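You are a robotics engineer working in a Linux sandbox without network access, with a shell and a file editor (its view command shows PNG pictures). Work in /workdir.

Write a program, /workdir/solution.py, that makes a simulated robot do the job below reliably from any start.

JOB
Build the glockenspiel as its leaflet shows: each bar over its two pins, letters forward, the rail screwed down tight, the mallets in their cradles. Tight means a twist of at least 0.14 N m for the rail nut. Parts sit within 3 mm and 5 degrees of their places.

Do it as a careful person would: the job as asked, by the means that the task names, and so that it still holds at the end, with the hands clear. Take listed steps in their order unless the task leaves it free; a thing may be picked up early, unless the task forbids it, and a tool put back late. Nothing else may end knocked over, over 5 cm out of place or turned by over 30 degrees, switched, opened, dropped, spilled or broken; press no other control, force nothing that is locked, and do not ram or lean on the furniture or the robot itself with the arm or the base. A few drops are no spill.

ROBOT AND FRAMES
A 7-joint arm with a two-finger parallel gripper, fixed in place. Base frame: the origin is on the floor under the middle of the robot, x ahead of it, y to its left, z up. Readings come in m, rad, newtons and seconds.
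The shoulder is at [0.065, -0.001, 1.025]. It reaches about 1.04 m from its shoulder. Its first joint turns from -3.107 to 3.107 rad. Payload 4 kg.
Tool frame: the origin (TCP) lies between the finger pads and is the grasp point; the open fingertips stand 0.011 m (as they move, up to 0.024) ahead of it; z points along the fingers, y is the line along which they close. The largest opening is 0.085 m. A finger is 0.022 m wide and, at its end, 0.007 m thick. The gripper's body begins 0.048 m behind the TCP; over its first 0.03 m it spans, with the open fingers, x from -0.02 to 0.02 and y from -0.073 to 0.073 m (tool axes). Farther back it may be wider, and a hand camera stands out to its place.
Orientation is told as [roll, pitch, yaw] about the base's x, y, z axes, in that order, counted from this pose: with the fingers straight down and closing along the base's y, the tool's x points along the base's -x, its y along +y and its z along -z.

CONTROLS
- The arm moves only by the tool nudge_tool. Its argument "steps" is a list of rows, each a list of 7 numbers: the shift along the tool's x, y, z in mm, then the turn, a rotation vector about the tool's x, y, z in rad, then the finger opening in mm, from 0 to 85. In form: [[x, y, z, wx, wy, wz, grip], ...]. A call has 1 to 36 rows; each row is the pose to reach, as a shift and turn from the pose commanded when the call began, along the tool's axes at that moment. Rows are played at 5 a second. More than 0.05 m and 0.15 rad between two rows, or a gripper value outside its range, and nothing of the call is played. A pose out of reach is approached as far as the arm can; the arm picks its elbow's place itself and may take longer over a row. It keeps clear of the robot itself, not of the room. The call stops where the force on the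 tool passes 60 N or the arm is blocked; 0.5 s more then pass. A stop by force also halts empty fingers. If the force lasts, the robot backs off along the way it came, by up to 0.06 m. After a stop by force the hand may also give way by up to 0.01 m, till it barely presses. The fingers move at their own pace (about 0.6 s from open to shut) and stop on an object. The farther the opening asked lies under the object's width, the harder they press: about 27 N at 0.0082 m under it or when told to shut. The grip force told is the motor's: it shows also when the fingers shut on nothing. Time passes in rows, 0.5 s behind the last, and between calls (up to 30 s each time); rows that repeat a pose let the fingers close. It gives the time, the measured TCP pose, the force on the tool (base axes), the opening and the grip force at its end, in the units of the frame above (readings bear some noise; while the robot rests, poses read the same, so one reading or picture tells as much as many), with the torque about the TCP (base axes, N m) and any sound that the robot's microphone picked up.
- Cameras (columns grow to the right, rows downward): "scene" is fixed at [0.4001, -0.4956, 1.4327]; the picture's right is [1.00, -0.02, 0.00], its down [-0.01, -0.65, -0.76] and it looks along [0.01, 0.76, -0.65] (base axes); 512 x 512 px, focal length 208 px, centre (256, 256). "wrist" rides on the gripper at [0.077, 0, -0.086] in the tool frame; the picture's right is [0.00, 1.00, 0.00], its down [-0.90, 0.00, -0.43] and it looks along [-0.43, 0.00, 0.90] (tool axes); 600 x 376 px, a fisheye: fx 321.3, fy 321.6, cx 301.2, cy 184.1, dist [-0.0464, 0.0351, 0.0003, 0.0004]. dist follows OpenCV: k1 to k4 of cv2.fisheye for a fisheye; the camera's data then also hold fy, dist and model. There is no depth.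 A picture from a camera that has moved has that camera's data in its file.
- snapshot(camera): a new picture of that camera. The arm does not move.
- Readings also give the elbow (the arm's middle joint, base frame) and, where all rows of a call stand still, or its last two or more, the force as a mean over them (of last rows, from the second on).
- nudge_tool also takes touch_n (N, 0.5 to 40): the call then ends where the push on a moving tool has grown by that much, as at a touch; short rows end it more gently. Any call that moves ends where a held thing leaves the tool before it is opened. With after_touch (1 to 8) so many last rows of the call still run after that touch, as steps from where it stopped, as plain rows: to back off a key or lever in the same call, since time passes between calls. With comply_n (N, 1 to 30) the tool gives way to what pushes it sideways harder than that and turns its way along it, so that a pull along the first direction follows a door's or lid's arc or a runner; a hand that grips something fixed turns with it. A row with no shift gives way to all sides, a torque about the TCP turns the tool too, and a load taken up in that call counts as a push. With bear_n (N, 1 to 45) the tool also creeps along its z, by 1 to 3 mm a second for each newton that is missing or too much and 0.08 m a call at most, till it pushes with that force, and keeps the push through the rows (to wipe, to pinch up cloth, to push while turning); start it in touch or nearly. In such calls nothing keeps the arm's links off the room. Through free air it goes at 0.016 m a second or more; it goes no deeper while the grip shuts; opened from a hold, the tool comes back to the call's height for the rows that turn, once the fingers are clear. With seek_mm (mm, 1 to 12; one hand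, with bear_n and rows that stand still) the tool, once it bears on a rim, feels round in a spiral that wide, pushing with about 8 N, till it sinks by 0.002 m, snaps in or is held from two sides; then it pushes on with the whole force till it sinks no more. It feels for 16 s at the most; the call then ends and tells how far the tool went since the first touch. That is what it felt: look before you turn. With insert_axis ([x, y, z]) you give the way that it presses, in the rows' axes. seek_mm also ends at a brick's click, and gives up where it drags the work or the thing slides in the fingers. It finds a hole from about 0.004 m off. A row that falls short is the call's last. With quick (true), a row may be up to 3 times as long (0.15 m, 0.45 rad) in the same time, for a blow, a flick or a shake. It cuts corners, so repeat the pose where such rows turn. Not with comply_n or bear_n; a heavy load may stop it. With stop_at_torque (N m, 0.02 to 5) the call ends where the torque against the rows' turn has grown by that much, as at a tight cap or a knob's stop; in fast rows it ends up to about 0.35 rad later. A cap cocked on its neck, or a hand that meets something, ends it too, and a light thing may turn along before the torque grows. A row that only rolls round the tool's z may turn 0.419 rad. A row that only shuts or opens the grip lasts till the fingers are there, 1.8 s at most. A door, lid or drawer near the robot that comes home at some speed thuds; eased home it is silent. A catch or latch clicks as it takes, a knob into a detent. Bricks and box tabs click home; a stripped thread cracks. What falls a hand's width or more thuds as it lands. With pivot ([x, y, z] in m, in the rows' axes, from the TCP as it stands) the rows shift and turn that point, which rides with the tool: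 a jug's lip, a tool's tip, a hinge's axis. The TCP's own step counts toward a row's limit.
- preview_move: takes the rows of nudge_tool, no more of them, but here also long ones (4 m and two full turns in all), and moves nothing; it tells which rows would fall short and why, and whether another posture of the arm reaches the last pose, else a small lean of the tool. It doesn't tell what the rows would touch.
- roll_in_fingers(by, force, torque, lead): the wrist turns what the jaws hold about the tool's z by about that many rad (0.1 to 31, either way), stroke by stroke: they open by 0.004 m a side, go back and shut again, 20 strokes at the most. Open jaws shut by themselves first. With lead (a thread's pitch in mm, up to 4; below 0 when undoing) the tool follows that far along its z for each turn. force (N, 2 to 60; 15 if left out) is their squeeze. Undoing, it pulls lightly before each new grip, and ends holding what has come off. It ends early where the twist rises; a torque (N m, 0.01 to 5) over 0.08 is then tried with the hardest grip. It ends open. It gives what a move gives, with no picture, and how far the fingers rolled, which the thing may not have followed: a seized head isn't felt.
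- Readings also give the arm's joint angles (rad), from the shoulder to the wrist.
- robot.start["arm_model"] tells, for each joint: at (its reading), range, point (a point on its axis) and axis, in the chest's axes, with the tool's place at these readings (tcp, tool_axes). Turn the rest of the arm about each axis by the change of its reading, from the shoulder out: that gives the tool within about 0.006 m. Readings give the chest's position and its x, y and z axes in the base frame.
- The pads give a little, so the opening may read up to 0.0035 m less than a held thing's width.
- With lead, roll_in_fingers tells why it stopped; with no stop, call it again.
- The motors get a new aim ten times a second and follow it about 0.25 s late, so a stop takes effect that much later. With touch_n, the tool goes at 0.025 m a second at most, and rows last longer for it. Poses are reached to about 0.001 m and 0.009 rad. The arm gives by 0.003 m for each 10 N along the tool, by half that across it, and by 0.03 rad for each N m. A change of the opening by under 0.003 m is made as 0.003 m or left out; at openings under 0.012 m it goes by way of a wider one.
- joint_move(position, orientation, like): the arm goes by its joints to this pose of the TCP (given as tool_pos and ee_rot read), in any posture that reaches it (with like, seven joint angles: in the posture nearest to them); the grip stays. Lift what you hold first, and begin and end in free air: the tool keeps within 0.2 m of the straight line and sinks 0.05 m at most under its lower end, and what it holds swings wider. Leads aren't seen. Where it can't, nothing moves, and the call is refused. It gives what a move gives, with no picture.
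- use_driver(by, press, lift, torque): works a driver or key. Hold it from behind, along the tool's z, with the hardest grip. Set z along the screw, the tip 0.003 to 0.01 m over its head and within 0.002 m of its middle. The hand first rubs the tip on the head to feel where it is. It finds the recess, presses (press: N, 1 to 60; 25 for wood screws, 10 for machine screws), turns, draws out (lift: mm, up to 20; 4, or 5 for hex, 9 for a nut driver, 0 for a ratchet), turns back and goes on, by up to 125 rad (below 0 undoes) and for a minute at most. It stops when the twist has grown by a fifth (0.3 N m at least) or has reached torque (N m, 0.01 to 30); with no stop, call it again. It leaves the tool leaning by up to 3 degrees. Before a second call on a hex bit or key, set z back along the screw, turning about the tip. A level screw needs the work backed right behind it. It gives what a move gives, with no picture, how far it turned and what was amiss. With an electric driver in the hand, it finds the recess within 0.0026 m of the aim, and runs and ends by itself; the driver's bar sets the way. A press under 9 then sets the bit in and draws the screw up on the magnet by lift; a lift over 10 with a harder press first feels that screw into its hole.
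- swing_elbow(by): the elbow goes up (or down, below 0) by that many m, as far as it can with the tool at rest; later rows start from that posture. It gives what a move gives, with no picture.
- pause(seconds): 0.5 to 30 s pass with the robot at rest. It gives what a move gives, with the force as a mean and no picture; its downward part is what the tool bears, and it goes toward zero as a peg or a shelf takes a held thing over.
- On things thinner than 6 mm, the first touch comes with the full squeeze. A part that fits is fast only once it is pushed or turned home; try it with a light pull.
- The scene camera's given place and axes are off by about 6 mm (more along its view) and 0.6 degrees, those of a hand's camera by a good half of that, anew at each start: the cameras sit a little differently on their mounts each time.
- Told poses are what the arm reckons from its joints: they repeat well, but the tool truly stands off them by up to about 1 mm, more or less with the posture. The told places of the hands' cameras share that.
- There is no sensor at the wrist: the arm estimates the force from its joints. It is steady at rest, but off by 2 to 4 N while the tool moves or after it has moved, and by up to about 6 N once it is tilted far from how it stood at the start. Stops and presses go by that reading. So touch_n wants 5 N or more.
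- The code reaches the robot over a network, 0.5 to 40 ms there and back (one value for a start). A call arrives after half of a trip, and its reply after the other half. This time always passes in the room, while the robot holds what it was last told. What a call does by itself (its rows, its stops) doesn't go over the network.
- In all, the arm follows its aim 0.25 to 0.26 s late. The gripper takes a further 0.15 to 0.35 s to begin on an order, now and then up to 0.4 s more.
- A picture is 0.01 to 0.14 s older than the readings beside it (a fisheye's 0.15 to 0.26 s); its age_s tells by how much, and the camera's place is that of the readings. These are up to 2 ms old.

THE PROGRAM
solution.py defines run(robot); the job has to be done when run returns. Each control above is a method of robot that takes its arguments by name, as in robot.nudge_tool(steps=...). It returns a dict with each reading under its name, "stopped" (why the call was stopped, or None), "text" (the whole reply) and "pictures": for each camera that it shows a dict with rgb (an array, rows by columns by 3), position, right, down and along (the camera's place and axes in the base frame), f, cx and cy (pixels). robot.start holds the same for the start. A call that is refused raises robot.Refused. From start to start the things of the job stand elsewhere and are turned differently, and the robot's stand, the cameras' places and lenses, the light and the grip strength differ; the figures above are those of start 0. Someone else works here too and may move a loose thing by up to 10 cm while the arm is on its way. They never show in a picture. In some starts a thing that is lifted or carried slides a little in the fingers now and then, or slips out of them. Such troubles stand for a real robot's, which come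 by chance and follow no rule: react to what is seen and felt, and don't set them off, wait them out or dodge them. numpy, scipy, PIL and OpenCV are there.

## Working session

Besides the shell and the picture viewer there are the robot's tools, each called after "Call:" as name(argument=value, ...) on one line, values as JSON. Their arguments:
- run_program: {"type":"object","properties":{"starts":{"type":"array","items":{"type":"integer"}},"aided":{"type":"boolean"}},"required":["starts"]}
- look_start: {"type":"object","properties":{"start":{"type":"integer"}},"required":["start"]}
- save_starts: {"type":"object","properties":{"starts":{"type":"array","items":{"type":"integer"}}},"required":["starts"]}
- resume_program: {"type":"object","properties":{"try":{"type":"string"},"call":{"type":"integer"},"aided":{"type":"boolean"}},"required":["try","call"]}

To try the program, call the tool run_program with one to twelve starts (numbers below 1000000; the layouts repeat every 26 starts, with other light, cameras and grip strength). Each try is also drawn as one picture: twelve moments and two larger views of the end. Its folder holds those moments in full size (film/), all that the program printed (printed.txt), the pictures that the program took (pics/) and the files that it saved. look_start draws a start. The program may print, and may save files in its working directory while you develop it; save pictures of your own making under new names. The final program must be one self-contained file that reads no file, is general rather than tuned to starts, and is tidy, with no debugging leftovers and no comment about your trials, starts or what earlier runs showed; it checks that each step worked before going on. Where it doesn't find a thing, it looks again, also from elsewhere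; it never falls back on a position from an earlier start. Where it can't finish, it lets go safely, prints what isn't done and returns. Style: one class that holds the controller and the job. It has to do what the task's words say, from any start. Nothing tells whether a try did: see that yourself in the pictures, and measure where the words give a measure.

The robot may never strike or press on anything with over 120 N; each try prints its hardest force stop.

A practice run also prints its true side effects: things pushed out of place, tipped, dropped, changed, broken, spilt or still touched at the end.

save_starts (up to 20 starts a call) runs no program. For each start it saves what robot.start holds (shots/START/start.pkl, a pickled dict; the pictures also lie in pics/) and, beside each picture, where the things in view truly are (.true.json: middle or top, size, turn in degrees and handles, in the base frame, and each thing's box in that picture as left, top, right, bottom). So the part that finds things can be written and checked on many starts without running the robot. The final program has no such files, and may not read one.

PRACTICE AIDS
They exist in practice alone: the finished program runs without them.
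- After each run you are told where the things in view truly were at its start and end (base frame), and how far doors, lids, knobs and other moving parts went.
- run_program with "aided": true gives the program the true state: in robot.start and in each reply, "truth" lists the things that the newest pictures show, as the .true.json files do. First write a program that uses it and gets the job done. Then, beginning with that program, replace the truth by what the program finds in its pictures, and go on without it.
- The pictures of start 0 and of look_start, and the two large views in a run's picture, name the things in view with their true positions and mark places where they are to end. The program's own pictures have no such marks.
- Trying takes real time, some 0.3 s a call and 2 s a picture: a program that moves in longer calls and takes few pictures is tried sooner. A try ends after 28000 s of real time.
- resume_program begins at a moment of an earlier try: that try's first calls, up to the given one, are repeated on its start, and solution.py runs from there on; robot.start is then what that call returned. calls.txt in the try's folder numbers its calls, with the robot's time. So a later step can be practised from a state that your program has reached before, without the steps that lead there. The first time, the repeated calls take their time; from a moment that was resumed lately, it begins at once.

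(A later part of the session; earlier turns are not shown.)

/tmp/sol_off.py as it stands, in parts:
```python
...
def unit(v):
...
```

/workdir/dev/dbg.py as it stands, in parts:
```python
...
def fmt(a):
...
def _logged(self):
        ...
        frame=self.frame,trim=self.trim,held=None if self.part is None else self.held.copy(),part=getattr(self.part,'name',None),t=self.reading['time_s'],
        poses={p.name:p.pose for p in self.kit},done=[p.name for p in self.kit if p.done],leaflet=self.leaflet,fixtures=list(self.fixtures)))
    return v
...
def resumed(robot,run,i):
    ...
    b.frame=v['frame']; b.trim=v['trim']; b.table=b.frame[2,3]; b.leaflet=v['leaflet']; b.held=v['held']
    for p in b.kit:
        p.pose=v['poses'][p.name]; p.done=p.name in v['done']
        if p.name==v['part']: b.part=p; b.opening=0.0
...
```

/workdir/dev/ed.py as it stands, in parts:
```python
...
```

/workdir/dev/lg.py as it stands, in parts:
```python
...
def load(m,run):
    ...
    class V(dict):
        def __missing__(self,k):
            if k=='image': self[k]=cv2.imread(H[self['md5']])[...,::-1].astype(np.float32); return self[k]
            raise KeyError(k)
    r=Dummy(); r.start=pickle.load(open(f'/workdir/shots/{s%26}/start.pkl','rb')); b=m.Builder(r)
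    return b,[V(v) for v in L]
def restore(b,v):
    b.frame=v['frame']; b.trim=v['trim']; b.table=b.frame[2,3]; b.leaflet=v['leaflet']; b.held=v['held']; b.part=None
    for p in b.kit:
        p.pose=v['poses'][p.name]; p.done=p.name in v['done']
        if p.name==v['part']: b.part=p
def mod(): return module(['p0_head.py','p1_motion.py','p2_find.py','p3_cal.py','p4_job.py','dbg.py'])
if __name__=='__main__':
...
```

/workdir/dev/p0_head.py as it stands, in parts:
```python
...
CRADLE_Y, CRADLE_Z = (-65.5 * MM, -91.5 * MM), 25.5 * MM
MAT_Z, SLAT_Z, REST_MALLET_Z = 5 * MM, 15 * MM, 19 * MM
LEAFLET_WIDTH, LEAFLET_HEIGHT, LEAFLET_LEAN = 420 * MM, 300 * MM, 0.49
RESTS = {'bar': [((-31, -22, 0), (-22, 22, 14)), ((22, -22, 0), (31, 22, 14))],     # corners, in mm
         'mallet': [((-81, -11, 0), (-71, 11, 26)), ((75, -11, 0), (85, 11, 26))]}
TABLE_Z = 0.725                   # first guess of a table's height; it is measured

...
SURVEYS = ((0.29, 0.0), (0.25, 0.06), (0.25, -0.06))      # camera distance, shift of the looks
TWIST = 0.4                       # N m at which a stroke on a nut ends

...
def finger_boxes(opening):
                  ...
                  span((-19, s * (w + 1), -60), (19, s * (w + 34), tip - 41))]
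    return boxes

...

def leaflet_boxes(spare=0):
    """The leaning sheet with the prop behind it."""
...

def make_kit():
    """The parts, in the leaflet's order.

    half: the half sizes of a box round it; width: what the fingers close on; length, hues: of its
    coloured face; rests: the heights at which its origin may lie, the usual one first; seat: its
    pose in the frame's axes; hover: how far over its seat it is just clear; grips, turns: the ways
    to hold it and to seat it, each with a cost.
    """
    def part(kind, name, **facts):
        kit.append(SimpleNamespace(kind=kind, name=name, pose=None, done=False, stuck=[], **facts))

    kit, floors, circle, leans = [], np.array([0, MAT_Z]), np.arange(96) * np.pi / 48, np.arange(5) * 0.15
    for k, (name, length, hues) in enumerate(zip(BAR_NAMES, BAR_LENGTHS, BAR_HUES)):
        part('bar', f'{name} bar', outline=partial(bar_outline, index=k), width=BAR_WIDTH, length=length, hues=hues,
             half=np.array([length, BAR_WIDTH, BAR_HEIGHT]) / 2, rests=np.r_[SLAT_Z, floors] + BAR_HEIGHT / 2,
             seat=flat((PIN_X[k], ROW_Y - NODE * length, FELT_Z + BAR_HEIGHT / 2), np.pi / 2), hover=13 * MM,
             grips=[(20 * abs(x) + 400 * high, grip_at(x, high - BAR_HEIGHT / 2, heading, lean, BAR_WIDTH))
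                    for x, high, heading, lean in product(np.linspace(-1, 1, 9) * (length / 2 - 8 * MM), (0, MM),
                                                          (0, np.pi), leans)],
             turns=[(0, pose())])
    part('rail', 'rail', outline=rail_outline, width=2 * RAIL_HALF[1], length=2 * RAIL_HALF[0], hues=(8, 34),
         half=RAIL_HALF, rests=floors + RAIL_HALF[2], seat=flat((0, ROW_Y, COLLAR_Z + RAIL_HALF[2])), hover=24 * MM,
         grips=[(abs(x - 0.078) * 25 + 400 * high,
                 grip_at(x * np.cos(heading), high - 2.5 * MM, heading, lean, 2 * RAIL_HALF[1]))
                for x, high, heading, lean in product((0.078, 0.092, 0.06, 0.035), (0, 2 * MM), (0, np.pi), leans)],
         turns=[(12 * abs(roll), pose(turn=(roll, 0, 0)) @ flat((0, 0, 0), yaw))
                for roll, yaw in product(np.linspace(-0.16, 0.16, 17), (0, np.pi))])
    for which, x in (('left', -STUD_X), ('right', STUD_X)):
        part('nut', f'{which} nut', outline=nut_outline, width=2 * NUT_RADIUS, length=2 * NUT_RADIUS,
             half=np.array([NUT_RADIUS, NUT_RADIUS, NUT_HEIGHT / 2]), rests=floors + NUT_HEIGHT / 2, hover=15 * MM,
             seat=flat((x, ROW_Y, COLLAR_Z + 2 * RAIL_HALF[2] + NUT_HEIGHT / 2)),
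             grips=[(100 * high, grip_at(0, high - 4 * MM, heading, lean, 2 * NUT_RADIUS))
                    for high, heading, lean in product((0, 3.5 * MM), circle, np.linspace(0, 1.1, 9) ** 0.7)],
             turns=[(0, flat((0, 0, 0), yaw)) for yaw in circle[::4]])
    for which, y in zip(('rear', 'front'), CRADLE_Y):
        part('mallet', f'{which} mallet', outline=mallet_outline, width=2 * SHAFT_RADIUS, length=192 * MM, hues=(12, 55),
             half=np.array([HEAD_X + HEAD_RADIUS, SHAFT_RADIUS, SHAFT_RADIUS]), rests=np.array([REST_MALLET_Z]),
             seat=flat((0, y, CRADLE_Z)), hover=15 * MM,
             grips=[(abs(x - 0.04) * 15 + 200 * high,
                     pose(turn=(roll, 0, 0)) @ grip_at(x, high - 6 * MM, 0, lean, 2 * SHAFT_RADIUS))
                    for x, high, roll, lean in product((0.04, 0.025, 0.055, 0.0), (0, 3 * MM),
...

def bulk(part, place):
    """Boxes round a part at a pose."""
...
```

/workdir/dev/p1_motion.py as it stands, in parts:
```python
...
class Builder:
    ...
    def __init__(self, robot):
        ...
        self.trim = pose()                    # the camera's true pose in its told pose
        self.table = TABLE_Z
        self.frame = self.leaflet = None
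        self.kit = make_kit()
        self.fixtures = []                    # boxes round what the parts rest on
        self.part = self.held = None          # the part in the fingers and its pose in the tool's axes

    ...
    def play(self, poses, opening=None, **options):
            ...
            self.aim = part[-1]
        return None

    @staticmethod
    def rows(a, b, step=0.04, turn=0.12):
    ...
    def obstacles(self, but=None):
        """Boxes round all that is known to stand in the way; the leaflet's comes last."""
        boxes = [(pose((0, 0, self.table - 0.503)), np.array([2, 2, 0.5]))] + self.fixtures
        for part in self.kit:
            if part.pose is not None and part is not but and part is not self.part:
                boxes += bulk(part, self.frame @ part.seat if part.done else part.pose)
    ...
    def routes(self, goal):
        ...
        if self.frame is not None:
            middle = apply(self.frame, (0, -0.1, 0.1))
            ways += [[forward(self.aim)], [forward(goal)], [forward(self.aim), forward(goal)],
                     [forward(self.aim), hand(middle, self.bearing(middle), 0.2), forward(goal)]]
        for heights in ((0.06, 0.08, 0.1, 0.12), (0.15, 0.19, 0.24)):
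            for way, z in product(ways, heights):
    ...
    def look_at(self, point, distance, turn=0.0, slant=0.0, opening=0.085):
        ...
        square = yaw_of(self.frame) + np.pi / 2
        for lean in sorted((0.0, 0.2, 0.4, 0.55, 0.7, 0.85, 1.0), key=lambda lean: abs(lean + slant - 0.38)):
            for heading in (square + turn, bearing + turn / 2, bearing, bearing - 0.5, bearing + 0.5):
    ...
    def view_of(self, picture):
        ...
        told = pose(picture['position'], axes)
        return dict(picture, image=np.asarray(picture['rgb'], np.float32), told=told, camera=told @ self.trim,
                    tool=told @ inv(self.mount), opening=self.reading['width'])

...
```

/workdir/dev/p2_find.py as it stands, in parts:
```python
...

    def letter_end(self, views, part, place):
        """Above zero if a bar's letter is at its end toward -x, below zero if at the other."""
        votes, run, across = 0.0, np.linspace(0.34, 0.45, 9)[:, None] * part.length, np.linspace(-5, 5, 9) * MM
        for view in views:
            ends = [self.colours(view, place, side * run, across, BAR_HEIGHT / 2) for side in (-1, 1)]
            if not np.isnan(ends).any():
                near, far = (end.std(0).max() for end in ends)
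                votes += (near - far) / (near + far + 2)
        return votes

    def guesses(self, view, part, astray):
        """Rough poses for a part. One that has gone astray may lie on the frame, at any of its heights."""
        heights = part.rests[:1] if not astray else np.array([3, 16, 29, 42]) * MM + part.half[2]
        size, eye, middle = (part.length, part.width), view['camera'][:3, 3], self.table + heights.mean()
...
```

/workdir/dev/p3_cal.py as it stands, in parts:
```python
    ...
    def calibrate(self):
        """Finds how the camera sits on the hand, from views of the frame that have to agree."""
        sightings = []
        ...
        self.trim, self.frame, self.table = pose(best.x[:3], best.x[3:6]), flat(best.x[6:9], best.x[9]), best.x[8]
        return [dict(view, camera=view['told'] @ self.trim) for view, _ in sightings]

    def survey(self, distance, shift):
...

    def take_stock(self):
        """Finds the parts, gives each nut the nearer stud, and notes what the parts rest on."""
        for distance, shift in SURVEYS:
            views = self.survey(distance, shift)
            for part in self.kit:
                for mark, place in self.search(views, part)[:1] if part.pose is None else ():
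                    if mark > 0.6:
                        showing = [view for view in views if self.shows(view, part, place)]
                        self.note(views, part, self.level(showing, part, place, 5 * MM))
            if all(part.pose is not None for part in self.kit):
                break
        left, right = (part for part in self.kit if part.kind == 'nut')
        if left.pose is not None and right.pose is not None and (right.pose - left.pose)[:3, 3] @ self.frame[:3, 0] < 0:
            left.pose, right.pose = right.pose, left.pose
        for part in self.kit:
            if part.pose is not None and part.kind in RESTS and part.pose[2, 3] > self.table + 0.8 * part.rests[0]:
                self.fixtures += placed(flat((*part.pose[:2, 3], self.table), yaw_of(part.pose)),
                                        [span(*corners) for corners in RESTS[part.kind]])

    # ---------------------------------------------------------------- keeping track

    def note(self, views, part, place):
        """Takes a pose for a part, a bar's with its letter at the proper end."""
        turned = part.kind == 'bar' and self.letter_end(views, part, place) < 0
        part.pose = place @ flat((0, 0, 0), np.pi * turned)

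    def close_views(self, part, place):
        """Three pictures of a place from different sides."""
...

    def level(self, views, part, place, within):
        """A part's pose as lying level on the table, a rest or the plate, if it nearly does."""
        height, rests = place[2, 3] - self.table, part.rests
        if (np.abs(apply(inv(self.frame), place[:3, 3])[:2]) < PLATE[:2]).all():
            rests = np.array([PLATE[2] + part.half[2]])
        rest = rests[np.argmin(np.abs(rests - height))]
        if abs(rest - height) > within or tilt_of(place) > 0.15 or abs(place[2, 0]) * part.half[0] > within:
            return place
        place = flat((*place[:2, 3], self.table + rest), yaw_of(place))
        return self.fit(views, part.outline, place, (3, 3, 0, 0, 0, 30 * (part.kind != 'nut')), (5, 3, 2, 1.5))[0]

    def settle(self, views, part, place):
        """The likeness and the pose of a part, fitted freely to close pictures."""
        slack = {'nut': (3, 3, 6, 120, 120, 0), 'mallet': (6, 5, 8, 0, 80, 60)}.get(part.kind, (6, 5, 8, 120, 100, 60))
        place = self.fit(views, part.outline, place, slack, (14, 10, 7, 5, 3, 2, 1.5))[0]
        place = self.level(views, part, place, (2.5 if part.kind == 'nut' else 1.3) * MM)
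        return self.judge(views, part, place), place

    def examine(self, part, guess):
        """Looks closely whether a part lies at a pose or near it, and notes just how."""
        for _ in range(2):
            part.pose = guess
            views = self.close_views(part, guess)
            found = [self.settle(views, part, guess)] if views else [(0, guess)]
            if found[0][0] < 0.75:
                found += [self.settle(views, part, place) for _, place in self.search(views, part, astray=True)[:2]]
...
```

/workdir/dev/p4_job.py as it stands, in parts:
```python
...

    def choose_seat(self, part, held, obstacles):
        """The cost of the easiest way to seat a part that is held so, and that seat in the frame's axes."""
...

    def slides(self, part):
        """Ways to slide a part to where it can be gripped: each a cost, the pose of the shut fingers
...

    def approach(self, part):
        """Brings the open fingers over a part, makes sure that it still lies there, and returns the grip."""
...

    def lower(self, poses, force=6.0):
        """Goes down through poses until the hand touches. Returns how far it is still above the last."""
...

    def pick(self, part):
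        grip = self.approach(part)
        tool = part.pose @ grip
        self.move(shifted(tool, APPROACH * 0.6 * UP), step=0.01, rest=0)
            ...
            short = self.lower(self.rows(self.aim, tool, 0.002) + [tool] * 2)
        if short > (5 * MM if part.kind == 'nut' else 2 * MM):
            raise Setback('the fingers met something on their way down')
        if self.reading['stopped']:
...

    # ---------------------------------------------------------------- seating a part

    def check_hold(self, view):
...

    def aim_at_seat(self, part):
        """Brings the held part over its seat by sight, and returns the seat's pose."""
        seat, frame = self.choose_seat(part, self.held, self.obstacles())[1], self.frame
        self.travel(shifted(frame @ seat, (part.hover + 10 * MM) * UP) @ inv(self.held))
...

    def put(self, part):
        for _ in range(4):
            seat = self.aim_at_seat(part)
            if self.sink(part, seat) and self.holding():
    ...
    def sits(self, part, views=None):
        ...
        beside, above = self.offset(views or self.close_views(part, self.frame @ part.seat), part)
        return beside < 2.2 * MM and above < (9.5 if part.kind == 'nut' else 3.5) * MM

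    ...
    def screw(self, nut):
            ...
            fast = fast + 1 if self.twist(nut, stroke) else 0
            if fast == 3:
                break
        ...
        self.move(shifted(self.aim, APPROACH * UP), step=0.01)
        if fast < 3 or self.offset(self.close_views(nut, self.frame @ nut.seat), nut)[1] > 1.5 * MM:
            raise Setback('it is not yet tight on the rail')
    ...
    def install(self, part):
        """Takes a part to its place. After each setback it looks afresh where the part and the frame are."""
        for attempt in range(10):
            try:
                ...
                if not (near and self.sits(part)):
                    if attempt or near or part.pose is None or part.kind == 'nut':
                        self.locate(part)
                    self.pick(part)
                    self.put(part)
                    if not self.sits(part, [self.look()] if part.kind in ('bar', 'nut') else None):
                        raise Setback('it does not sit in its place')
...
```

```bash
cd /workdir/dev && mkdir -p old/v32 && cp p?_*.py dbg.py old/v32/ && python - <<'E'
from ed import *
f='p0_head.py'
between(f,"RESTS = {","TABLE_Z =","""PLATE_COLOUR = np.array([1.0, 0.72, 0.44])
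""")
sub(f,"MAT_Z, SLAT_Z, REST_MALLET_Z = 5 * MM, 15 * MM, 19 * MM\n","MAT = np.array([100, 150, 5]) * MM          # the bars and mallets come on two such mats\nMAT_BARS_Y, SLAT_Z, REST_MALLET_Z = -60 * MM, 15 * MM, 19 * MM\n")
sub(f,"def leaflet_boxes(",'''def mat_boxes():
    """The mat, the two slats under the bars and the two posts under the mallet."""
    return [span((-100, -150, -10), (100, 150, 3)), span((-100, -91, 0), (100, -82, 14)),
            span((-100, -38, 0), (100, -29, 14)), span((-81, 109, 0), (-71, 132, 26)), span((75, 109, 0), (85, 132, 26))]


def leaflet_boxes(''')
between(f,"def make_kit():","def bulk(",'''def make_kit():
    """The parts, in the leaflet's order.

    half: the half sizes of a box round it; width: what the fingers close on; length, hues: of its
    coloured face; rest: the height of its origin as it comes; seat: its pose in the frame's axes;
    hover: how far over its seat it is just clear; grips, seats: the ways to hold it and to seat it,
    each with a cost; snags, stuck: where fingers met something beside it and where it was pushed.
    """
    def part(kind, name, seat, turns, **facts):
        kit.append(SimpleNamespace(kind=kind, name=name, pose=None, done=False, face_down=False, snags=[], stuck=[],
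                                   seat=seat, seats=[(cost, seat @ turn) for cost, turn in turns], **facts))

    kit, circle, leans = [], np.arange(96) * np.pi / 48, np.arange(5) * 0.15
    for k, (name, length, hues) in enumerate(zip(BAR_NAMES, BAR_LENGTHS, BAR_HUES)):
        part('bar', f'{name} bar', outline=partial(bar_outline, index=k), width=BAR_WIDTH, length=length, hues=hues,
             half=np.array([length, BAR_WIDTH, BAR_HEIGHT]) / 2, rest=SLAT_Z + BAR_HEIGHT / 2, hover=13 * MM,
             seat=flat((PIN_X[k], ROW_Y - NODE * length, FELT_Z + BAR_HEIGHT / 2), np.pi / 2), turns=[(0, pose())],
             grips=[(20 * abs(x) + 400 * high, grip_at(x, high - BAR_HEIGHT / 2, heading, lean, BAR_WIDTH))
                    for x, high, heading, lean in product(np.linspace(-1, 1, 9) * (length / 2 - 8 * MM), (0, MM),
                                                          (0, np.pi), leans)],
             end_grips=[(0, grip_at((16 * MM - length / 2) * np.cos(heading), -BAR_HEIGHT / 2, heading, lean, BAR_WIDTH))
                        for heading, lean in product((0, np.pi), (0.6, 0.75, 0.9))])
    part('rail', 'rail', outline=rail_outline, width=2 * RAIL_HALF[1], length=2 * RAIL_HALF[0], hues=(8, 34),
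         half=RAIL_HALF, rest=RAIL_HALF[2], seat=flat((0, ROW_Y, COLLAR_Z + RAIL_HALF[2])), hover=24 * MM,
         grips=[(abs(x - 0.078) * 25 + 400 * high,
                 grip_at(x * np.cos(heading), high - 2.5 * MM, heading, lean, 2 * RAIL_HALF[1]))
                for x, high, heading, lean in product((0.078, 0.092, 0.06, 0.035), (0, 2 * MM), (0, np.pi), leans)],
         turns=[(12 * abs(roll), pose(turn=(roll, 0, 0)) @ flat((0, 0, 0), yaw))
                for roll, yaw in product(np.linspace(-0.16, 0.16, 17), (0, np.pi))])
    for which, x in (('left', -STUD_X), ('right', STUD_X)):
        part('nut', f'{which} nut', outline=nut_outline, width=2 * NUT_RADIUS, length=2 * NUT_RADIUS,
             half=np.array([NUT_RADIUS, NUT_RADIUS, NUT_HEIGHT / 2]), rest=NUT_HEIGHT / 2, hover=15 * MM,
             seat=flat((x, ROW_Y, COLLAR_Z + 2 * RAIL_HALF[2] + NUT_HEIGHT / 2)),
             grips=[(100 * high, grip_at(0, high - 4 * MM, heading, lean, 2 * NUT_RADIUS))
                    for high, heading, lean in product((0, 3.5 * MM), circle, np.linspace(0, 1.1, 9) ** 0.7)],
             turns=[(0, flat((0, 0, 0), yaw)) for yaw in circle[::4]])
    for which, y in zip(('rear', 'front'), CRADLE_Y):
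        part('mallet', f'{which} mallet', outline=mallet_outline, width=2 * SHAFT_RADIUS, length=192 * MM, hues=(12, 55),
             half=np.array([HEAD_X + HEAD_RADIUS, SHAFT_RADIUS, SHAFT_RADIUS]), rest=REST_MALLET_Z,
             seat=flat((0, y, CRADLE_Z)), hover=15 * MM,
             grips=[(abs(x - 0.04) * 15 + 200 * high,
                     pose(turn=(roll, 0, 0)) @ grip_at(x, high - 6 * MM, 0, lean, 2 * SHAFT_RADIUS))
                    for x, high, roll, lean in product((0.04, 0.025, 0.055, 0.0), (0, 3 * MM),
                                                       np.linspace(-0.75, 0.75, 11), (0, 0.25, 0.5))],
             turns=[(0, pose(turn=(roll, 0, 0))) for roll in np.linspace(-0.9, 0.9, 13)])
    return kit


''')

f='p1_motion.py'
sub(f,"        self.fixtures = []                    # boxes round what the parts rest on\n","        self.mats = []\n")
sub(f,"        self.table = TABLE_Z\n","        self.balance = np.ones(3)             # gains that take the colour cast out of its pictures\n        self.table = TABLE_Z\n")
sub(f,"np.array([2, 2, 0.5]))] + self.fixtures\n","np.array([2, 2, 0.5]))]\n        boxes += [box for mat in self.mats for box in placed(mat, mat_boxes())]\n")
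between(f,"        for lean in sorted((0.0, 0.2","        return None\n\n    # ---------------------------------------------------------------- seeing",'''        leans = sorted((0.0, 0.2, 0.4, 0.55, 0.7, 0.85, 1.0), key=lambda lean: abs(lean + slant - 0.38))
        headings = (square + turn, bearing + turn / 2, bearing, bearing - 0.5, bearing + 0.5)
        for sight, lean, heading in product(((0, -0.05, 1), (0, -0.35, 1.15), (0, -0.55, 1.5)), leans, headings):
            tool = hand((0, 0, 0), heading, lean)
            tool = shifted(tool, point - apply(tool @ self.mount, distance * np.array(sight)))
            if (self.reachable(tool) and self.stretch(tool) < 0.715
                    and clearance(placed(tool, hand_boxes(opening)), obstacles) > 15 * MM):
                self.travel(tool, opening)
                return self.look()
''')
sub(f,"image=np.asarray(picture['rgb'], np.float32), told=told, camera=told @ self.trim,\n                    tool=","image=(picture['rgb'] * self.balance).astype(np.float32), told=told,\n                    camera=told @ self.trim, tool=")

f='p2_find.py'
between(f,"    def letter_end(","    def guesses(",'''    def letter_end(self, views, part, place):
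        """Toward 1 if a bar's letter is at its end toward -x, toward -1 if at the other, about 0 if none shows."""
        votes, run, across = [], np.linspace(0.34, 0.45, 9)[:, None] * part.length, np.linspace(-5, 5, 9) * MM
        for view in views:
            ends = np.array([self.colours(view, place, side * run, across, BAR_HEIGHT / 2) for side in (-1, 1)])
            if not np.isnan(ends).any():
                face = np.median(ends, (0, 1))
                near, far = np.diff(np.percentile(ends[..., np.argmin(face)], (30, 92), 1), axis=0)[0]
                votes.append((near - far) / (near + far + 0.05 * face.max()))
        return max(votes, key=abs, default=0.0)

''')
sub(f,"heights = part.rests[:1] if not astray else np.array([3, 16, 29, 42]) * MM + part.half[2]","heights = np.array([3, 16, 29, 42]) * MM + part.half[2] if astray else np.array([part.rest])")

f='p3_cal.py'
sub(f,"        return [dict(view, camera=view['told'] @ self.trim) for view, _ in sightings]\n",'''        wood = np.nanmedian(np.vstack([self.colours(view, place, np.linspace(-0.14, 0.14, 15)[:, None],
                                                    np.linspace(-0.1, -0.04, 7), PLATE[2]) for view, place in sightings]), 0)
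        self.balance *= PLATE_COLOUR / wood * wood.sum() / PLATE_COLOUR.sum()
''')
sub(f,'"""Finds how the camera sits on the hand, from views of the frame that have to agree."""','"""Finds how the camera sits on the hand, from views of the frame that have to agree, and its colour cast."""')
between(f,"    def take_stock(","    # ---------------------------------------------------------------- keeping track",'''    def take_stock(self):
        """Finds the parts and the mats under the bars, and gives each nut the nearer stud."""
        for distance, shift in SURVEYS:
            views = self.survey(distance, shift)
            for part in self.kit:
                for mark, place in self.search(views, part)[:1] if part.pose is None else ():
                    if mark > 0.6:
                        showing = [view for view in views if self.shows(view, part, place)]
                        self.note(showing, part, self.level(showing, part, place, 5 * MM))
                        self.mats = self.find_mats()
            if all(part.pose is not None for part in self.kit):
                break
        left, right = (part for part in self.kit if part.kind == 'nut')
        if left.pose is not None and right.pose is not None and (right.pose - left.pose)[:3, 3] @ self.frame[:3, 0] < 0:
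            left.pose, right.pose = right.pose, left.pose

    def find_mats(self):
        """The poses of the mats, from the row of bars on either side of the frame."""
        bars = [inv(self.frame) @ part.pose for part in self.kit if part.kind == 'bar' and part.pose is not None]
        rows = [np.array([bar for bar in bars if side * bar[0, 3] > 0]) for side in (-1, 1)]
        return [self.frame @ flat((*row[:, :2, 3].mean(0), 0), np.median(-np.arctan(row[:, 0, 0] / row[:, 1, 0])))
                @ pose((0, -MAT_BARS_Y, 0)) for row in rows if len(row) > 2]

''')
between(f,"    def note(","    def close_views(",'''    def note(self, views, part, place):
        """Takes a pose for a part, a bar's with its letter at the proper end if that is to be seen."""
        letter = self.letter_end(views, part, place) if part.kind == 'bar' else 1
        part.pose, part.face_down = place @ flat((0, 0, 0), np.pi * (letter < 0)), abs(letter) < 0.35

''')
between(f,"    def level(","    def examine(",'''    def level(self, views, part, place, within):
        """A part's pose as lying level on the table, a mat, its rest there or the plate, if it nearly does."""
        floors = [size[2] for under, size in [(self.frame, PLATE)] + [(mat, MAT) for mat in self.mats]
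                  if (np.abs(apply(inv(under), place[:3, 3])) < size)[:2].all()]
        rests = [max(floors, default=0) + part.half[2]] + [part.rest] * (part.rest > SLAT_Z)
        height = place[2, 3] - self.table
        rest = min(rests, key=lambda rest: abs(rest - height))
        if abs(rest - height) > within or abs(place[2, 0]) * part.half[0] > within:
            return place
        place = flat((*place[:2, 3], self.table + rest), yaw_of(place))
        return self.fit(views, part.outline, place, (3, 3, 0, 0, 0, 30 * (part.kind != 'nut')), (5, 3, 2, 1.5))[0]

    def settle(self, views, part, place):
        """The likeness and the pose of a part in close pictures: level, unless a free fit is clearly better."""
        slack = {'nut': (3, 3, 6, 120, 120, 0), 'mallet': (6, 5, 8, 0, 80, 60)}.get(part.kind, (6, 5, 8, 120, 100, 60))
        free = self.fit(views, part.outline, place, slack, (14, 10, 7, 5, 3, 2, 1.5))[0]
        if part.kind == 'mallet':
            free = flat(free[:3, 3], yaw_of(free)) @ pose(turn=(0, -np.arcsin(free[2, 0]), 0))
        level = self.level(views, part, free, 4 * MM)
        fine = (0.1, 0.1, 0.1, 0, 0, 0), (2,)
        if self.fit(views, part.outline, free, *fine)[1] < self.fit(views, part.outline, level, *fine)[1] + 0.06:
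            free = level
        return self.judge(views, part, free), free

''')

f='p4_job.py'
between(f,"    def choose_seat(","    def slides(",'''    def choose_seat(self, part, held, seats, obstacles):
        """The cost of the easiest of some seats for a part that is held so, and that seat."""
        least, best, back = np.inf, part.seat, inv(held)
        for bound, extra, seat in sorted(((extra + self.strain(self.frame @ seat @ back), extra, seat)
                                          for extra, seat in seats), key=lambda way: way[0]):
            if bound >= least:
                break
            cost = extra + self.effort(shifted(self.frame @ seat @ back, part.hover * UP), part.width + 7 * MM, obstacles)
            if cost < least:
                least, best = cost, seat
        return least, best

    def choose_grip(self, part, grips, seats):
        """The tool's pose in the part's axes, and the opening, that suit both taking it and one of the seats."""
        obstacles, least, best = self.obstacles(part), np.inf, None
        for bound, extra, grip in sorted(((extra + self.strain(part.pose @ grip), extra, grip) for extra, grip in grips),
                                         key=lambda way: way[0]):
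            if bound >= least:
                break
            tools = [shifted(part.pose @ grip, high * UP) for high in (0, APPROACH)]
            extra += sum(np.all(np.less(gap(tools[0], snag), (15 * MM, 0.35))) for snag in part.snags)
            cost, opening = min((extra + narrow + max(self.effort(tool, part.width + spare, obstacles) for tool in tools),
                                 part.width + spare) for narrow, spare in ((0, 13 * MM), (0.15, 8 * MM), (0.4, 5 * MM)))
            if cost < least:
                cost += self.choose_seat(part, inv(grip), seats, obstacles)[0]
            if cost < least:
                least, best = cost, (grip, opening)
        return best

    def lay_bys(self, part, turns):
        """Free places across the mats, as seats for a part that is turned in one of these ways."""
        obstacles, seats = self.obstacles(part), []
        for mat, y, yaw in product(self.mats, np.linspace(0, 0.09, 7), (0, np.pi)):
            spot = mat @ flat((0, y, MAT[2] + part.half[2]), yaw)
            margins = sum(clearance([(spot, part.half + (10 * MM, wide * MM, 0))], obstacles) > 0 for wide in (6, 18, 30))
            seats += [(2 / margins, inv(self.frame) @ spot @ turn) for turn in turns if margins]
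        return seats

    def errands(self, part):
        """What may be done with a part, the most useful first, each with the grips and the seats for it.
        A bar that lies askew is laid across a mat; one that lies face down is there stood on its end and tipped over."""
        if part.face_down:
            foot = pose((part.length / 2, 0, 0))
            leaning = foot @ pose(turn=(0, STAND, 0)) @ inv(foot)
            yield self.tip_over, part.end_grips, self.lay_bys(part, [leaning @ pose(turn=np.pi * axis) for axis in np.eye(3)[:2]])
        else:
            yield self.put, part.grips, part.seats
        if part.kind == 'bar':
            yield self.lay_down, part.grips, self.lay_bys(part, [pose()])

''')
between(f,"    def approach(","    def lower(",'''    def plan(self, part):
        """The best errand that a grip allows, its seats, that grip and the opening; else the part is pushed."""
        for errand, grips, seats in self.errands(part):
            way = self.choose_grip(part, grips, seats)
            if way:
                return errand, seats, *way
        self.slide(part)
        raise Setback('there was no room for the fingers')

    def approach(self, part):
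        """Brings the open fingers over a part and makes sure that it still lies there. Returns the plan."""
        for _ in range(3):
            errand, seats, grip, opening = self.plan(part)
            self.travel(shifted(part.pose @ grip, APPROACH * UP), opening)
            view = self.look()
            slack = (2, 2, 0, 0, 0, 0) if part.kind == 'nut' else (4, 4, 0, 0, 0, 40)
            place = self.fit([view], part.outline, part.pose, slack, (10, 7, 5, 3, 2, 1.5))[0]
            mark = self.likeness(view, part, place)
            print(part.name, 'seen', errand.__name__, fmt(inv(self.frame) @ place), round(mark, 2), 'tool', fmt(inv(self.frame) @ self.tool), opening)  # DEV
            if mark < 0.5:
                break
            distance, angle = gap(part.pose, place)
            part.pose = place
            if distance < 7 * MM and angle < 0.15:
                return errand, seats, grip
        raise Setback('it is not where it was')

''')
sub(f,"    def pick(self, part):\n        grip = self.approach(part)\n","    def pick(self, part, grip):\n")
sub(f,"""        if short > (5 * MM if part.kind == 'nut' else 2 * MM):
""","""        if short > {'nut': 5, 'rail': 4}.get(part.kind, 2) * MM:
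            part.snags.append(tool)
""")
sub(f,"""    # ---------------------------------------------------------------- seating a part
""",'''    def lay_down(self, part, seats):
        """Lowers the held part onto one of these spots and lets it go."""
        tool = self.frame @ self.choose_seat(part, self.held, seats, self.obstacles())[1] @ inv(self.held)
        self.travel(shifted(tool, 20 * MM * UP))
        self.lower(self.rows(self.aim, tool, 0.003))
        state(self, '   laid')  # DEV
        self.release()

    def tip_over(self, part, seats):
        """Stands the held bar on its far end, past the upright, and lets it fall on its back."""
        self.lay_down(part, seats)
        upright = part.pose[:3, 0] * np.sign(part.pose[2, 0])
        foot = part.pose[:3, 3] - upright * part.length / 2
        part.pose = flat(foot + BAR_HEIGHT / 2 * UP, np.arctan2(upright[1], upright[0])) @ pose((part.length / 2, 0, 0))

    # ---------------------------------------------------------------- seating a part
''')
sub(f,"    def aim_at_seat(self, part):","    def aim_at_seat(self, part, seats):")
sub(f,"self.choose_seat(part, self.held, self.obstacles())","self.choose_seat(part, self.held, seats, self.obstacles())",0)
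sub(f,"    def put(self, part):","    def put(self, part, seats):")
sub(f,"self.aim_at_seat(part)","self.aim_at_seat(part, seats)")
sub(f,"above < (9.5 if part.kind == 'nut' else 3.5) * MM","above < {'nut': 9.5, 'mallet': 6.5}.get(part.kind, 3.5) * MM")
sub(f,"if fast == 3:","if fast == 2:"); sub(f,"if fast < 3 or","if fast < 2 or")
sub(f,"for attempt in range(10):","for attempt in range(12):")
sub(f,"""                    if attempt or near or part.pose is None or part.kind == 'nut':
                        self.locate(part)
                    self.pick(part)
                    self.put(part)
""","""                    if attempt or near or part.pose is None or part.face_down or part.kind == 'nut':
                        self.locate(part)
                    errand, seats, grip = self.approach(part)
                    self.pick(part, grip)
                    errand(part, seats)
                    if errand != self.put:
                        continue
""")
sub('p0_head.py',"TWIST = 0.4 ","STAND = 1.25                      # the angle at which a bar is stood on its end to be tipped over\nTWIST = 0.4 ")

f='dbg.py'
sub(f,"fixtures=list(self.fixtures)","mats=list(self.mats),balance=self.balance.copy()")
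between(f,"    for p in b.kit:\n        P=v0","    return b","""    if 'mats' in v: b.mats=v['mats']; b.balance=v['balance']
    else:
        keep=[p.pose for p in b.kit]
        for p in b.kit: p.pose=v0['poses'][p.name]
        b.mats=b.find_mats()
        for p,k in zip(b.kit,keep): p.pose=k
""")
sub('lg.py',"[...,::-1].astype(np.float32); return self[k]","[...,::-1].astype(np.float32)*np.float32(self.get('balance',1)); return self[k]")
sub('lg.py',"    return b,[V(v) for v in L]","""    v0=[v for v in L if v['tags'][0]=='approach'][:1]
    if v0 and 'mats' not in v0[0]: restore(b,v0[0]); b.mats=b.find_mats()
    return b,[V(v) for v in L]""")
sub('lg.py',"b.part=None\n","b.part=None; b.mats=v.get('mats',b.mats)\n")
E
cat > /tmp/a.py <<'E'
from t_set import *
import builtins; P=builtins.print
np.set_printoptions(precision=2)
R={};S={}
for run in [os.path.basename(r) for r in sorted(glob.glob('/workdir/runs/0[23][236]*')) if os.path.exists(r+'/log.pkl')]:
    b,L=load(m,run)
    ia=[i for i,v in enumerate(L) if v['tags'][0]=='approach']
    if not ia or L[0]['tags'][0]!='find_frame': continue
    restore(b,L[ia[0]]); V=[v for v in L[:ia[0]] if 'survey' in v['tags'][:3]][:10]
    P(run,[np.round(apply(inv(mt),min((p.pose[:3,3] for p in b.kit[-2:] if p.pose is not None),key=lambda q:np.linalg.norm(q-mt[:3,3])))*1e3)[:2].tolist() for mt in b.mats],end='') if 0 else 0
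    for p in b.kit[:8]:
        S.setdefault(p.name,[]).append(b.letter_end([v for v in V if b.shows(v,p,p.pose)],p,p.pose))
    for i in triples(L,'complete'):
        restore(b,L[i+2])
        if len(L[i]['done'])!=8: continue
        for p in b.kit[:8]: R.setdefault(p.name,[]).append(b.letter_end(L[i:i+3],p,b.frame@p.seat))
for n,r in R.items(): P(n,np.sort(r)[:4],np.sort(S[n])[:4])
for run,name,idx in (('032_start19','purple bar',(51,74,78,82)),('032_start25','teal bar',(55,62))):
    b,L=load(m,run); p=[p for p in b.kit if p.name==name][0]
    for i in idx:
        restore(b,L[i+3]); P(run,i,round(b.letter_end(L[i:i+3],p,p.pose),2),m.fmt(inv(b.frame)@p.pose)); p.face_down=True
        t=time.time()
        for er,grips,seats in b.errands(p):
            w=b.choose_grip(p,grips,seats)
            P('    ',er.__name__,len(seats),w and m.fmt(inv(b.frame)@p.pose@w[0]),w and m.fmt(b.choose_seat(p,inv(w[0]),seats,b.obstacles(p))[1]),round(time.time()-t,1))
E
python - <<'E' 2>&1 | grep -v Warn
import sys; sys.path.insert(0,'/workdir/dev'); exec(open('/tmp/a.py').read())
E
```

```text
Traceback (most recent call last):
  File "<stdin>", line 1, in <module>
  File "<string>", line 12, in <module>
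  File "/tmp/sol_off.py", line 733, in shows
    sight = view['camera'][:3, 3] - place[:3, 3]
                                    ~~~~~^^^^^^^
TypeError: 'NoneType' object is not subscriptable
```

```bash
cd /workdir/dev && cat > py.sh <<'E'
#!/bin/bash
cd /workdir/dev; (echo "from t_set import *"; echo "import builtins; P=builtins.print; np.set_printoptions(precision=2)"; cat) > /tmp/a_$$.py; PYTHONPATH=/workdir/dev python -W ignore /tmp/a_$$.py; rm /tmp/a_$$.py
E
chmod +x py.sh; sed -i 's/    for p in b.kit\[:8\]:\n        S/X/' /tmp/a.py; python - <<'E'
s=open('/tmp/a.py').read().replace("        S.setdefault(","        if p.pose is None: P('none',run,p.name); continue\n        S.setdefault("); open('/tmp/a.py','w').write(s)
E
./py.sh < /tmp/a.py
```

```text
Traceback (most recent call last):
  File "/tmp/a_6241.py", line 1, in <module>
    from t_set import *
  File "/workdir/dev/t_set.py", line 1, in <module>
    from lg import *
  File "/workdir/dev/lg.py", line 1, in <module>
    import pickle,glob,hashlib,cv2,numpy as np,sys,os
ModuleNotFoundError: No module named 'cv2'
```

```bash
cd /workdir/dev && echo $PYTHONPATH; sed -i 's#PYTHONPATH=/workdir/dev#PYTHONPATH=/workdir/dev:$PYTHONPATH#' py.sh; ./py.sh < /tmp/a.py
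```

```text
none 023_start4 orange bar
red bar [0. 0. 0. 0.] [0.88 0.89 0.89 0.9 ]
orange bar [0. 0. 0. 0.] [0.7  0.72 0.72 0.76]
yellow bar [0.85 0.87 0.91 0.91] [0.   0.   0.81 0.83]
green bar [0.9  0.92 0.92 0.93] [0.88 0.9  0.91 0.91]
teal bar [0.93 0.93 0.93 0.94] [0.87 0.88 0.89 0.9 ]
blue bar [0.92 0.93 0.93 0.93] [0.91 0.91 0.92 0.92]
purple bar [0.89 0.9  0.9  0.9 ] [0.81 0.85 0.85 0.86]
pink bar [0. 0. 0. 0.] [0.78 0.79 0.8  0.81]
032_start19 51 0.18 [ 259.55 -117.89   17.5 ] [  -0.    -0.  -123.9]
     tip_over 56 None None 0.0
     lay_down 28 [ 259.55 -117.89   39.2 ] [-180.     0.    56.1] [280.82 -45.51   7.5 ] [   0.      0.   -179.78] 0.4
032_start19 74 0.32 [ 252.9  -156.65   16.41] [  -4.91    8.12 -122.1 ]
     tip_over 56 None None 0.0
     lay_down 28 [ 252.85 -160.22   37.81] [-175.09   -8.12   57.9 ] [281.17 -45.99   7.5 ] [   0.      0.   -179.75] 0.4
032_start19 78 0.3 [ 252.92 -155.91   15.52] [  -4.05    7.92 -122.13]
     tip_over 56 None None 0.0
     lay_down 28 [ 252.63 -159.25   36.96] [-175.95   -7.92   57.87] [281.34 -45.38   7.5 ] [   0.      0.   -179.78] 0.4
032_start19 82 0.16 [ 253.04 -156.17   16.8 ] [  -4.97    8.36 -122.14]
     tip_over 56 None None 0.0
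     lay_down 28 [ 252.96 -159.83   38.19] [-175.03   -8.36   57.86] [281.35 -45.69   7.5 ] [   0.      0.   -179.78] 0.4
032_start25 55 0.14 [184.11 -45.46   2.5 ] [ 0.   -0.   93.14]
     tip_over 40 None None 0.0
     lay_down 20 None None 0.6
032_start25 62 0.18 [185.23 -62.33   2.5 ] [-0.   -0.   92.94]
     tip_over 40 None None 0.0
     lay_down 20 [ 187.96 -115.53   24.2 ] [180.    -0.    92.94] [303.88  -0.68   7.5 ] [ 0.    0.   12.83] 0.5
```

```bash
cd /workdir/dev && sed -i 's/abs(letter) < 0.35/abs(letter) < 0.5/' p3_cal.py && ./py.sh <<'E'
seen=set()
for run in [os.path.basename(r) for r in sorted(glob.glob('/workdir/runs/0[23][236]*'))[::-1] if os.path.exists(r+'/log.pkl')]:
    s=run.split('start')[-1]
    b,L=load(m,run)
    ia=[i for i,v in enumerate(L) if v['tags'][0]=='approach']
    if s in seen or not ia or L[0]['tags'][0]!='find_frame' or any(L[ia[0]]['poses'][p.name] is None for p in b.kit[:8]): continue
    seen.add(s); restore(b,L[ia[0]]); out=run+str([np.round(apply(inv(mt),min((p.pose[:3,3] for p in b.kit[-2:] if p.pose is not None),key=lambda q:np.linalg.norm(q-mt[:3,3])))*1e3)[:2].tolist() for mt in b.mats])
    for p in (b.kit[0],b.kit[7]):
        p.face_down=True; keep=p.pose
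        for side in (-1,1):
            ss=sorted([e for e in b.lay_bys(p,[pose()]) if e[1][0,3]*side>0],key=lambda e:e[0])
            if not ss: out+=' nospot'; continue
            p.pose=b.frame@ss[0][1]
            er,grips,seats=next(b.errands(p)); w=b.choose_grip(p,grips,seats)
            if w:
                c,st=b.choose_seat(p,inv(w[0]),seats,b.obstacles(p)); out+=f" {side}:{c:.1f}@{st[0,3]*1e3:.0f}"
            else: out+=f' {side}:--'
        p.pose=keep
    P(out)
E
```

```text
032_start6[[-0.0, 121.0], [-1.0, 121.0]] -1:-- 1:-- -1:2.0@-340 1:--
032_start4[[627.0, 104.0], [1.0, 120.0]] -1:-- 1:-- -1:3.3@-350 1:--
032_start25[[-1.0, 122.0], [-0.0, 121.0]] -1:-- 1:-- -1:-- 1:--
032_start24[[0.0, 121.0], [1.0, 121.0]] -1:-- 1:-- -1:-- 1:--
032_start19[[-0.0, 121.0], [0.0, 121.0]] -1:-- 1:-- -1:1.9@-272 1:--
032_start0[[0.0, 121.0], [1.0, 120.0]] -1:3.5@-350 1:-- -1:-- 1:--
026_start7[[-1.0, 122.0], [0.0, 121.0]] -1:-- 1:-- -1:2.0@-255 1:--
026_start3[[0.0, 121.0], [0.0, 121.0]] -1:-- 1:-- -1:-- 1:--
023_start9[[0.0, 121.0], [-0.0, 120.0]] -1:-- 1:-- -1:1.9@-281 1:--
023_start8[[-1.0, 121.0], [-1.0, 120.0]] -1:-- 1:-- -1:2.0@-340 1:--
023_start10[[-0.0, 121.0], [-0.0, 121.0]] -1:-- 1:-- -1:2.0@-344 1:--
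023_start1[[-1.0, 121.0], [-0.0, 120.0]] -1:-- 1:-- -1:-- 1:--
022_start5[[1.0, 121.0], [1.0, 121.0]] -1:-- 1:-- -1:-- 1:--
022_start2[[0.0, 121.0], [0.0, 121.0]] -1:-- 1:-- -1:-- 1:--
```

```bash
cd /workdir/dev && ./py.sh <<'E'
def why(b,tool,op,obs):
    st=b.stretch(tool); ahead=unit(tool[:3,3]-WRIST_TO_TCP*tool[:3,2]-b.shoulder); side=unit(np.cross(UP,ahead))
    bend=np.arccos(min(1,(FOREARM**2+st**2-UPPER_ARM**2)/(2*FOREARM*st))); hinge=np.cross(np.cos(bend)*ahead+np.sin(bend)*np.cross(side,ahead),tool[:3,2])
    bx=placed(tool,hand_boxes(op))
    return f"st {st:.3f} h {hinge@side:.2f} j7 {np.arccos(-unit(hinge)@tool[:3,1]):.2f} room {clearance(bx,obs[:-1])*1e3:.1f} leaf {clearance(bx,obs[-1:])*1e3:.0f}"
for run in ('032_start25','032_start24'):
    b,L=load(m,run); ia=[i for i,v in enumerate(L) if v['tags'][0]=='approach']; restore(b,L[ia[0]])
    p=b.kit[4]; p.face_down=True; obs=b.obstacles(p)
    for mat in b.mats:
        P(run,m.fmt(inv(b.frame)@mat),np.linalg.norm((mat[:3,3]-b.shoulder)[:2]))
        spot=mat@flat((0,0.06,0.0075))
        for _,g in p.end_grips: P('  pick',why(b,spot@g,0.038,obs))
        foot=pose((p.length/2,0,0)); ln=foot@pose(turn=(0,STAND,0))@inv(foot)
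        for yaw in (0,np.pi):
            for _,g in p.end_grips[:3]: P('  stand',round(yaw),why(b,spot@flat((0,0,0),yaw)@ln@pose(turn=(np.pi,0,0))@g,0.032,obs))
E
```

```text
032_start25 [-301.65  -63.52    0.  ] [ 0.    0.   -1.28] 0.5941851712313875
  pick st 0.762 h 0.83 j7 2.14 room -3.6 leaf 157
  pick st 0.788 h 0.75 j7 2.15 room -3.6 leaf 166
  pick st 0.813 h 0.67 j7 2.15 room -3.6 leaf 175
  pick st 0.605 h 0.61 j7 2.03 room 3.0 leaf 108
  pick st 0.607 h 0.54 j7 2.19 room 2.8 leaf 105
  pick st 0.614 h 0.49 j7 2.31 room -9.1 leaf 102
  stand 0 st 0.812 h 0.36 j7 1.18 room -5.9 leaf 156
  stand 0 st 0.797 h 0.46 j7 1.15 room 13.7 leaf 170
  stand 0 st 0.780 h 0.56 j7 1.13 room 35.1 leaf 179
  stand 3 st 0.617 h 0.25 j7 0.73 room -11.8 leaf 92
  stand 3 st 0.609 h 0.34 j7 0.80 room 4.9 leaf 100
  stand 3 st 0.606 h 0.42 j7 0.91 room 12.2 leaf 111
032_start25 [307.15 -15.3    0.  ] [ 0.    0.   12.82] 0.7112713505332959
  pick st 0.625 h 0.49 j7 1.66 room 3.0 leaf 94
  pick st 0.610 h 0.34 j7 1.95 room 2.8 leaf 92
  pick st 0.600 h 0.20 j7 2.20 room -9.1 leaf 89
  pick st 0.922 h 0.83 j7 2.40 room 3.0 leaf 119
  pick st 0.955 h 0.76 j7 2.39 room 2.8 leaf 124
  pick st 0.986 h 0.67 j7 2.36 room -0.4 leaf 129
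  stand 0 st 0.607 h -0.09 j7 0.72 room -17.3 leaf 77
  stand 0 st 0.606 h 0.04 j7 0.86 room -13.6 leaf 88
  stand 0 st 0.613 h 0.19 j7 1.07 room 4.1 leaf 100
  stand 3 st 0.983 h 0.36 j7 1.04 room -11.9 leaf 119
  stand 3 st 0.966 h 0.46 j7 0.97 room 7.7 leaf 131
  stand 3 st 0.946 h 0.56 j7 0.91 room 29.1 leaf 133
032_start24 [-292.14 -107.1     0.  ] [0.  0.  3.5] 0.6501453401919062
  pick st 0.810 h 0.83 j7 2.09 room 3.0 leaf 148
  pick st 0.834 h 0.75 j7 2.10 room 2.8 leaf 154
  pick st 0.857 h 0.66 j7 2.10 room 1.9 leaf 159
  pick st 0.668 h 0.71 j7 1.88 room 3.0 leaf 112
  pick st 0.670 h 0.64 j7 2.01 room 2.8 leaf 109
  pick st 0.676 h 0.56 j7 2.10 room -4.3 leaf 105
  stand 0 st 0.856 h 0.35 j7 1.22 room -5.9 leaf 146
  stand 0 st 0.842 h 0.45 j7 1.19 room 13.7 leaf 161
  stand 0 st 0.826 h 0.56 j7 1.17 room 35.1 leaf 166
  stand 3 st 0.679 h 0.28 j7 0.95 room -11.9 leaf 97
  stand 3 st 0.672 h 0.38 j7 1.01 room 7.7 leaf 103
  stand 3 st 0.668 h 0.49 j7 1.10 room 29.1 leaf 113
032_start24 [314.62 -21.38   0.  ] [0.   0.   3.79] 0.7580201534099705
  pick st 0.731 h 0.80 j7 1.47 room 3.0 leaf 75
  pick st 0.725 h 0.68 j7 1.63 room 2.8 leaf 68
  pick st 0.723 h 0.56 j7 1.76 room -9.9 leaf 62
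  pick st 0.939 h 0.83 j7 2.19 room 3.0 leaf 144
  pick st 0.966 h 0.75 j7 2.19 room 2.8 leaf 163
  pick st 0.992 h 0.66 j7 2.17 room -0.0 leaf 166
  stand 0 st 0.728 h 0.23 j7 1.30 room -6.6 leaf 49
  stand 0 st 0.724 h 0.36 j7 1.37 room -3.6 leaf 57
  stand 0 st 0.726 h 0.51 j7 1.49 room 17.3 leaf 64
  stand 3 st 0.990 h 0.35 j7 1.19 room -11.9 leaf 153
  stand 3 st 0.975 h 0.45 j7 1.14 room 7.7 leaf 160
  stand 3 st 0.958 h 0.56 j7 1.10 room 29.1 leaf 159
```

```bash
cd /workdir/dev && python - <<'E'
from ed import *
f='p4_job.py'
between(f,"    def lay_bys(","    def slides(",'''    def lay_bys(self, part):
        """Free places across the mats, as seats for a part; the more room round one, the less it costs."""
        obstacles, seats = self.obstacles(part), []
        for mat, x, y, yaw in product(self.mats, (-0.02, 0.02), np.linspace(0, 0.09, 7), (-0.25, 0, 0.25)):
            spot = mat @ flat((x, y, MAT[2] + part.half[2]), yaw)
            margins = sum(clearance([(spot, part.half + (10 * MM, wide * MM, 0))], obstacles) > 0 for wide in (6, 18, 30))
            seats += [(2 / margins, inv(self.frame) @ spot @ flat((0, 0, 0), turn)) for turn in (0, np.pi) if margins]
        return seats

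    def errands(self, part):
        """What may be done with a part, the most useful first, each with the grips and the seats for it.
        A bar that lies askew is laid across a mat; one that lies face down is tipped over there."""
        if not part.face_down:
            yield self.put, part.grips, part.seats
        if part.kind == 'bar':
            spots, obstacles, foot = self.lay_bys(part), self.obstacles(part), pose((part.length / 2, 0, 0))
            if part.face_down:
                stands = [(cost + 4 * angle, spot @ foot @ pose(turn=(0, angle, 0)) @ inv(foot) @ pose(turn=np.pi * axis))
                          for (cost, spot), angle, axis in product(spots, (1.2, 1.3, 1.4), np.eye(3)[:2])]
                grips = [(self.choose_seat(part, inv(grip), stands, obstacles)[0], grip) for grip in part.end_grips]
                yield self.tip_over, grips, stands
                spots = [(cost + min(extra + self.effort(self.frame @ spot @ grip, part.width + 11 * MM, obstacles)
                                     for extra, grip in grips), spot) for cost, spot in spots]
            yield self.lay_down, part.grips, spots

''')
sub('p0_head.py',"""end_grips=[(0, grip_at((16 * MM - length / 2) * np.cos(heading), -BAR_HEIGHT / 2, heading, lean, BAR_WIDTH))
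                        for heading, lean in product((0, np.pi), (0.6, 0.75, 0.9))])""","""end_grips=[grip_at((12 * MM - length / 2) * np.cos(heading), -BAR_HEIGHT / 2, heading, lean, BAR_WIDTH)
                        for heading, lean in product((0, np.pi), (0.6, 0.7, 0.8, 0.9))])""")
sub('p0_head.py',"STAND = 1.25                      # the angle at which a bar is stood on its end to be tipped over\n","")
sub('p1_motion.py',"""                     [forward(self.aim), hand(middle, self.bearing(middle), 0.2), forward(goal)]]
""","""                     [hand(halfway, self.bearing(halfway), 0.1)],
                     [forward(self.aim), hand(middle, self.bearing(middle), 0.2), forward(goal)]]
""")
sub('p1_motion.py',"            middle = apply(self.frame, (0, -0.1, 0.1))\n","            middle, halfway = apply(self.frame, (0, -0.1, 0.1)), (self.aim + goal)[:3, 3] / 2\n")
E
./py.sh <<'E'
seen=set()
def dry(b):
    def mv(*c,**k): b.aim=c[-1]; b.n=len(c)
    b.move=mv; type(b).tool=property(lambda s:s.aim)
for run in [os.path.basename(r) for r in sorted(glob.glob('/workdir/runs/0[23][236]*'))[::-1] if os.path.exists(r+'/log.pkl')]:
    s=run.split('start')[-1]
    b,L=load(m,run)
    ia=[i for i,v in enumerate(L) if v['tags'][0]=='approach']
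    if s in seen or not ia or L[0]['tags'][0]!='find_frame' or any(L[ia[0]]['poses'][p.name] is None for p in b.kit[:8]): continue
    seen.add(s); restore(b,L[ia[0]]); out=run; dry(b); t=time.time()
    for p in (b.kit[0],b.kit[7]):
        p.face_down=True; keep=p.pose
        (er,grips,stands),(_,_,spots)=b.errands(p)
        c,sp=min(spots,key=lambda e:e[0],default=(np.inf,None))
        if c==np.inf: out+=' | none'; continue
        p.pose=b.frame@sp; w=b.choose_grip(p,grips,stands)
        if w:
            c,st=b.choose_seat(p,inv(w[0]),stands,b.obstacles(p)); out+=f" | lay {sp[0,3]*1e3:.0f} lean {tilt_of(w[0]):.1f} stand {st[0,3]*1e3:.0f} {np.arcsin(abs(st[2,0])):.1f} c{c:.1f}"
            b.aim=shifted(p.pose@w[0],0.02*UP); b.part=p; b.held=inv(w[0])
            try: b.travel(shifted(b.frame@st@w[0],0.02*UP)); out+=f' way{b.n}'
            except Setback as e: out+=' NOWAY'
            b.part=None
        else: out+=' | --'
        p.pose=keep
    P(out,round(time.time()-t))
E
```

```text
032_start6 | lay -284 lean 0.8 stand -237 1.2 c6.8 way3 | lay -284 lean 0.8 stand -250 1.2 c6.8 way3 3Traceback (most recent call last):
  File "/tmp/a_6323.py", line 9, in <module>
    b,L=load(m,run)
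        ~~~~^^^^^^^
  File "/workdir/dev/lg.py", line 12, in load
    r=Dummy(); r.start=pickle.load(open(f'/workdir/shots/{s%26}/start.pkl','rb')); b=m.Builder(r)
                                                                                     ~~~~~~~~~^^^
  File "/tmp/sol_off.py", line 388, in __init__
    self.aim = self.tool                  # the pose that the arm was last told to hold
               ^^^^^^^^^
  File "/tmp/a_6323.py", line 6, in <lambda>
    b.move=mv; type(b).tool=property(lambda s:s.aim)
                                              ^^^^^
AttributeError: 'Builder' object has no attribute 'aim'
```

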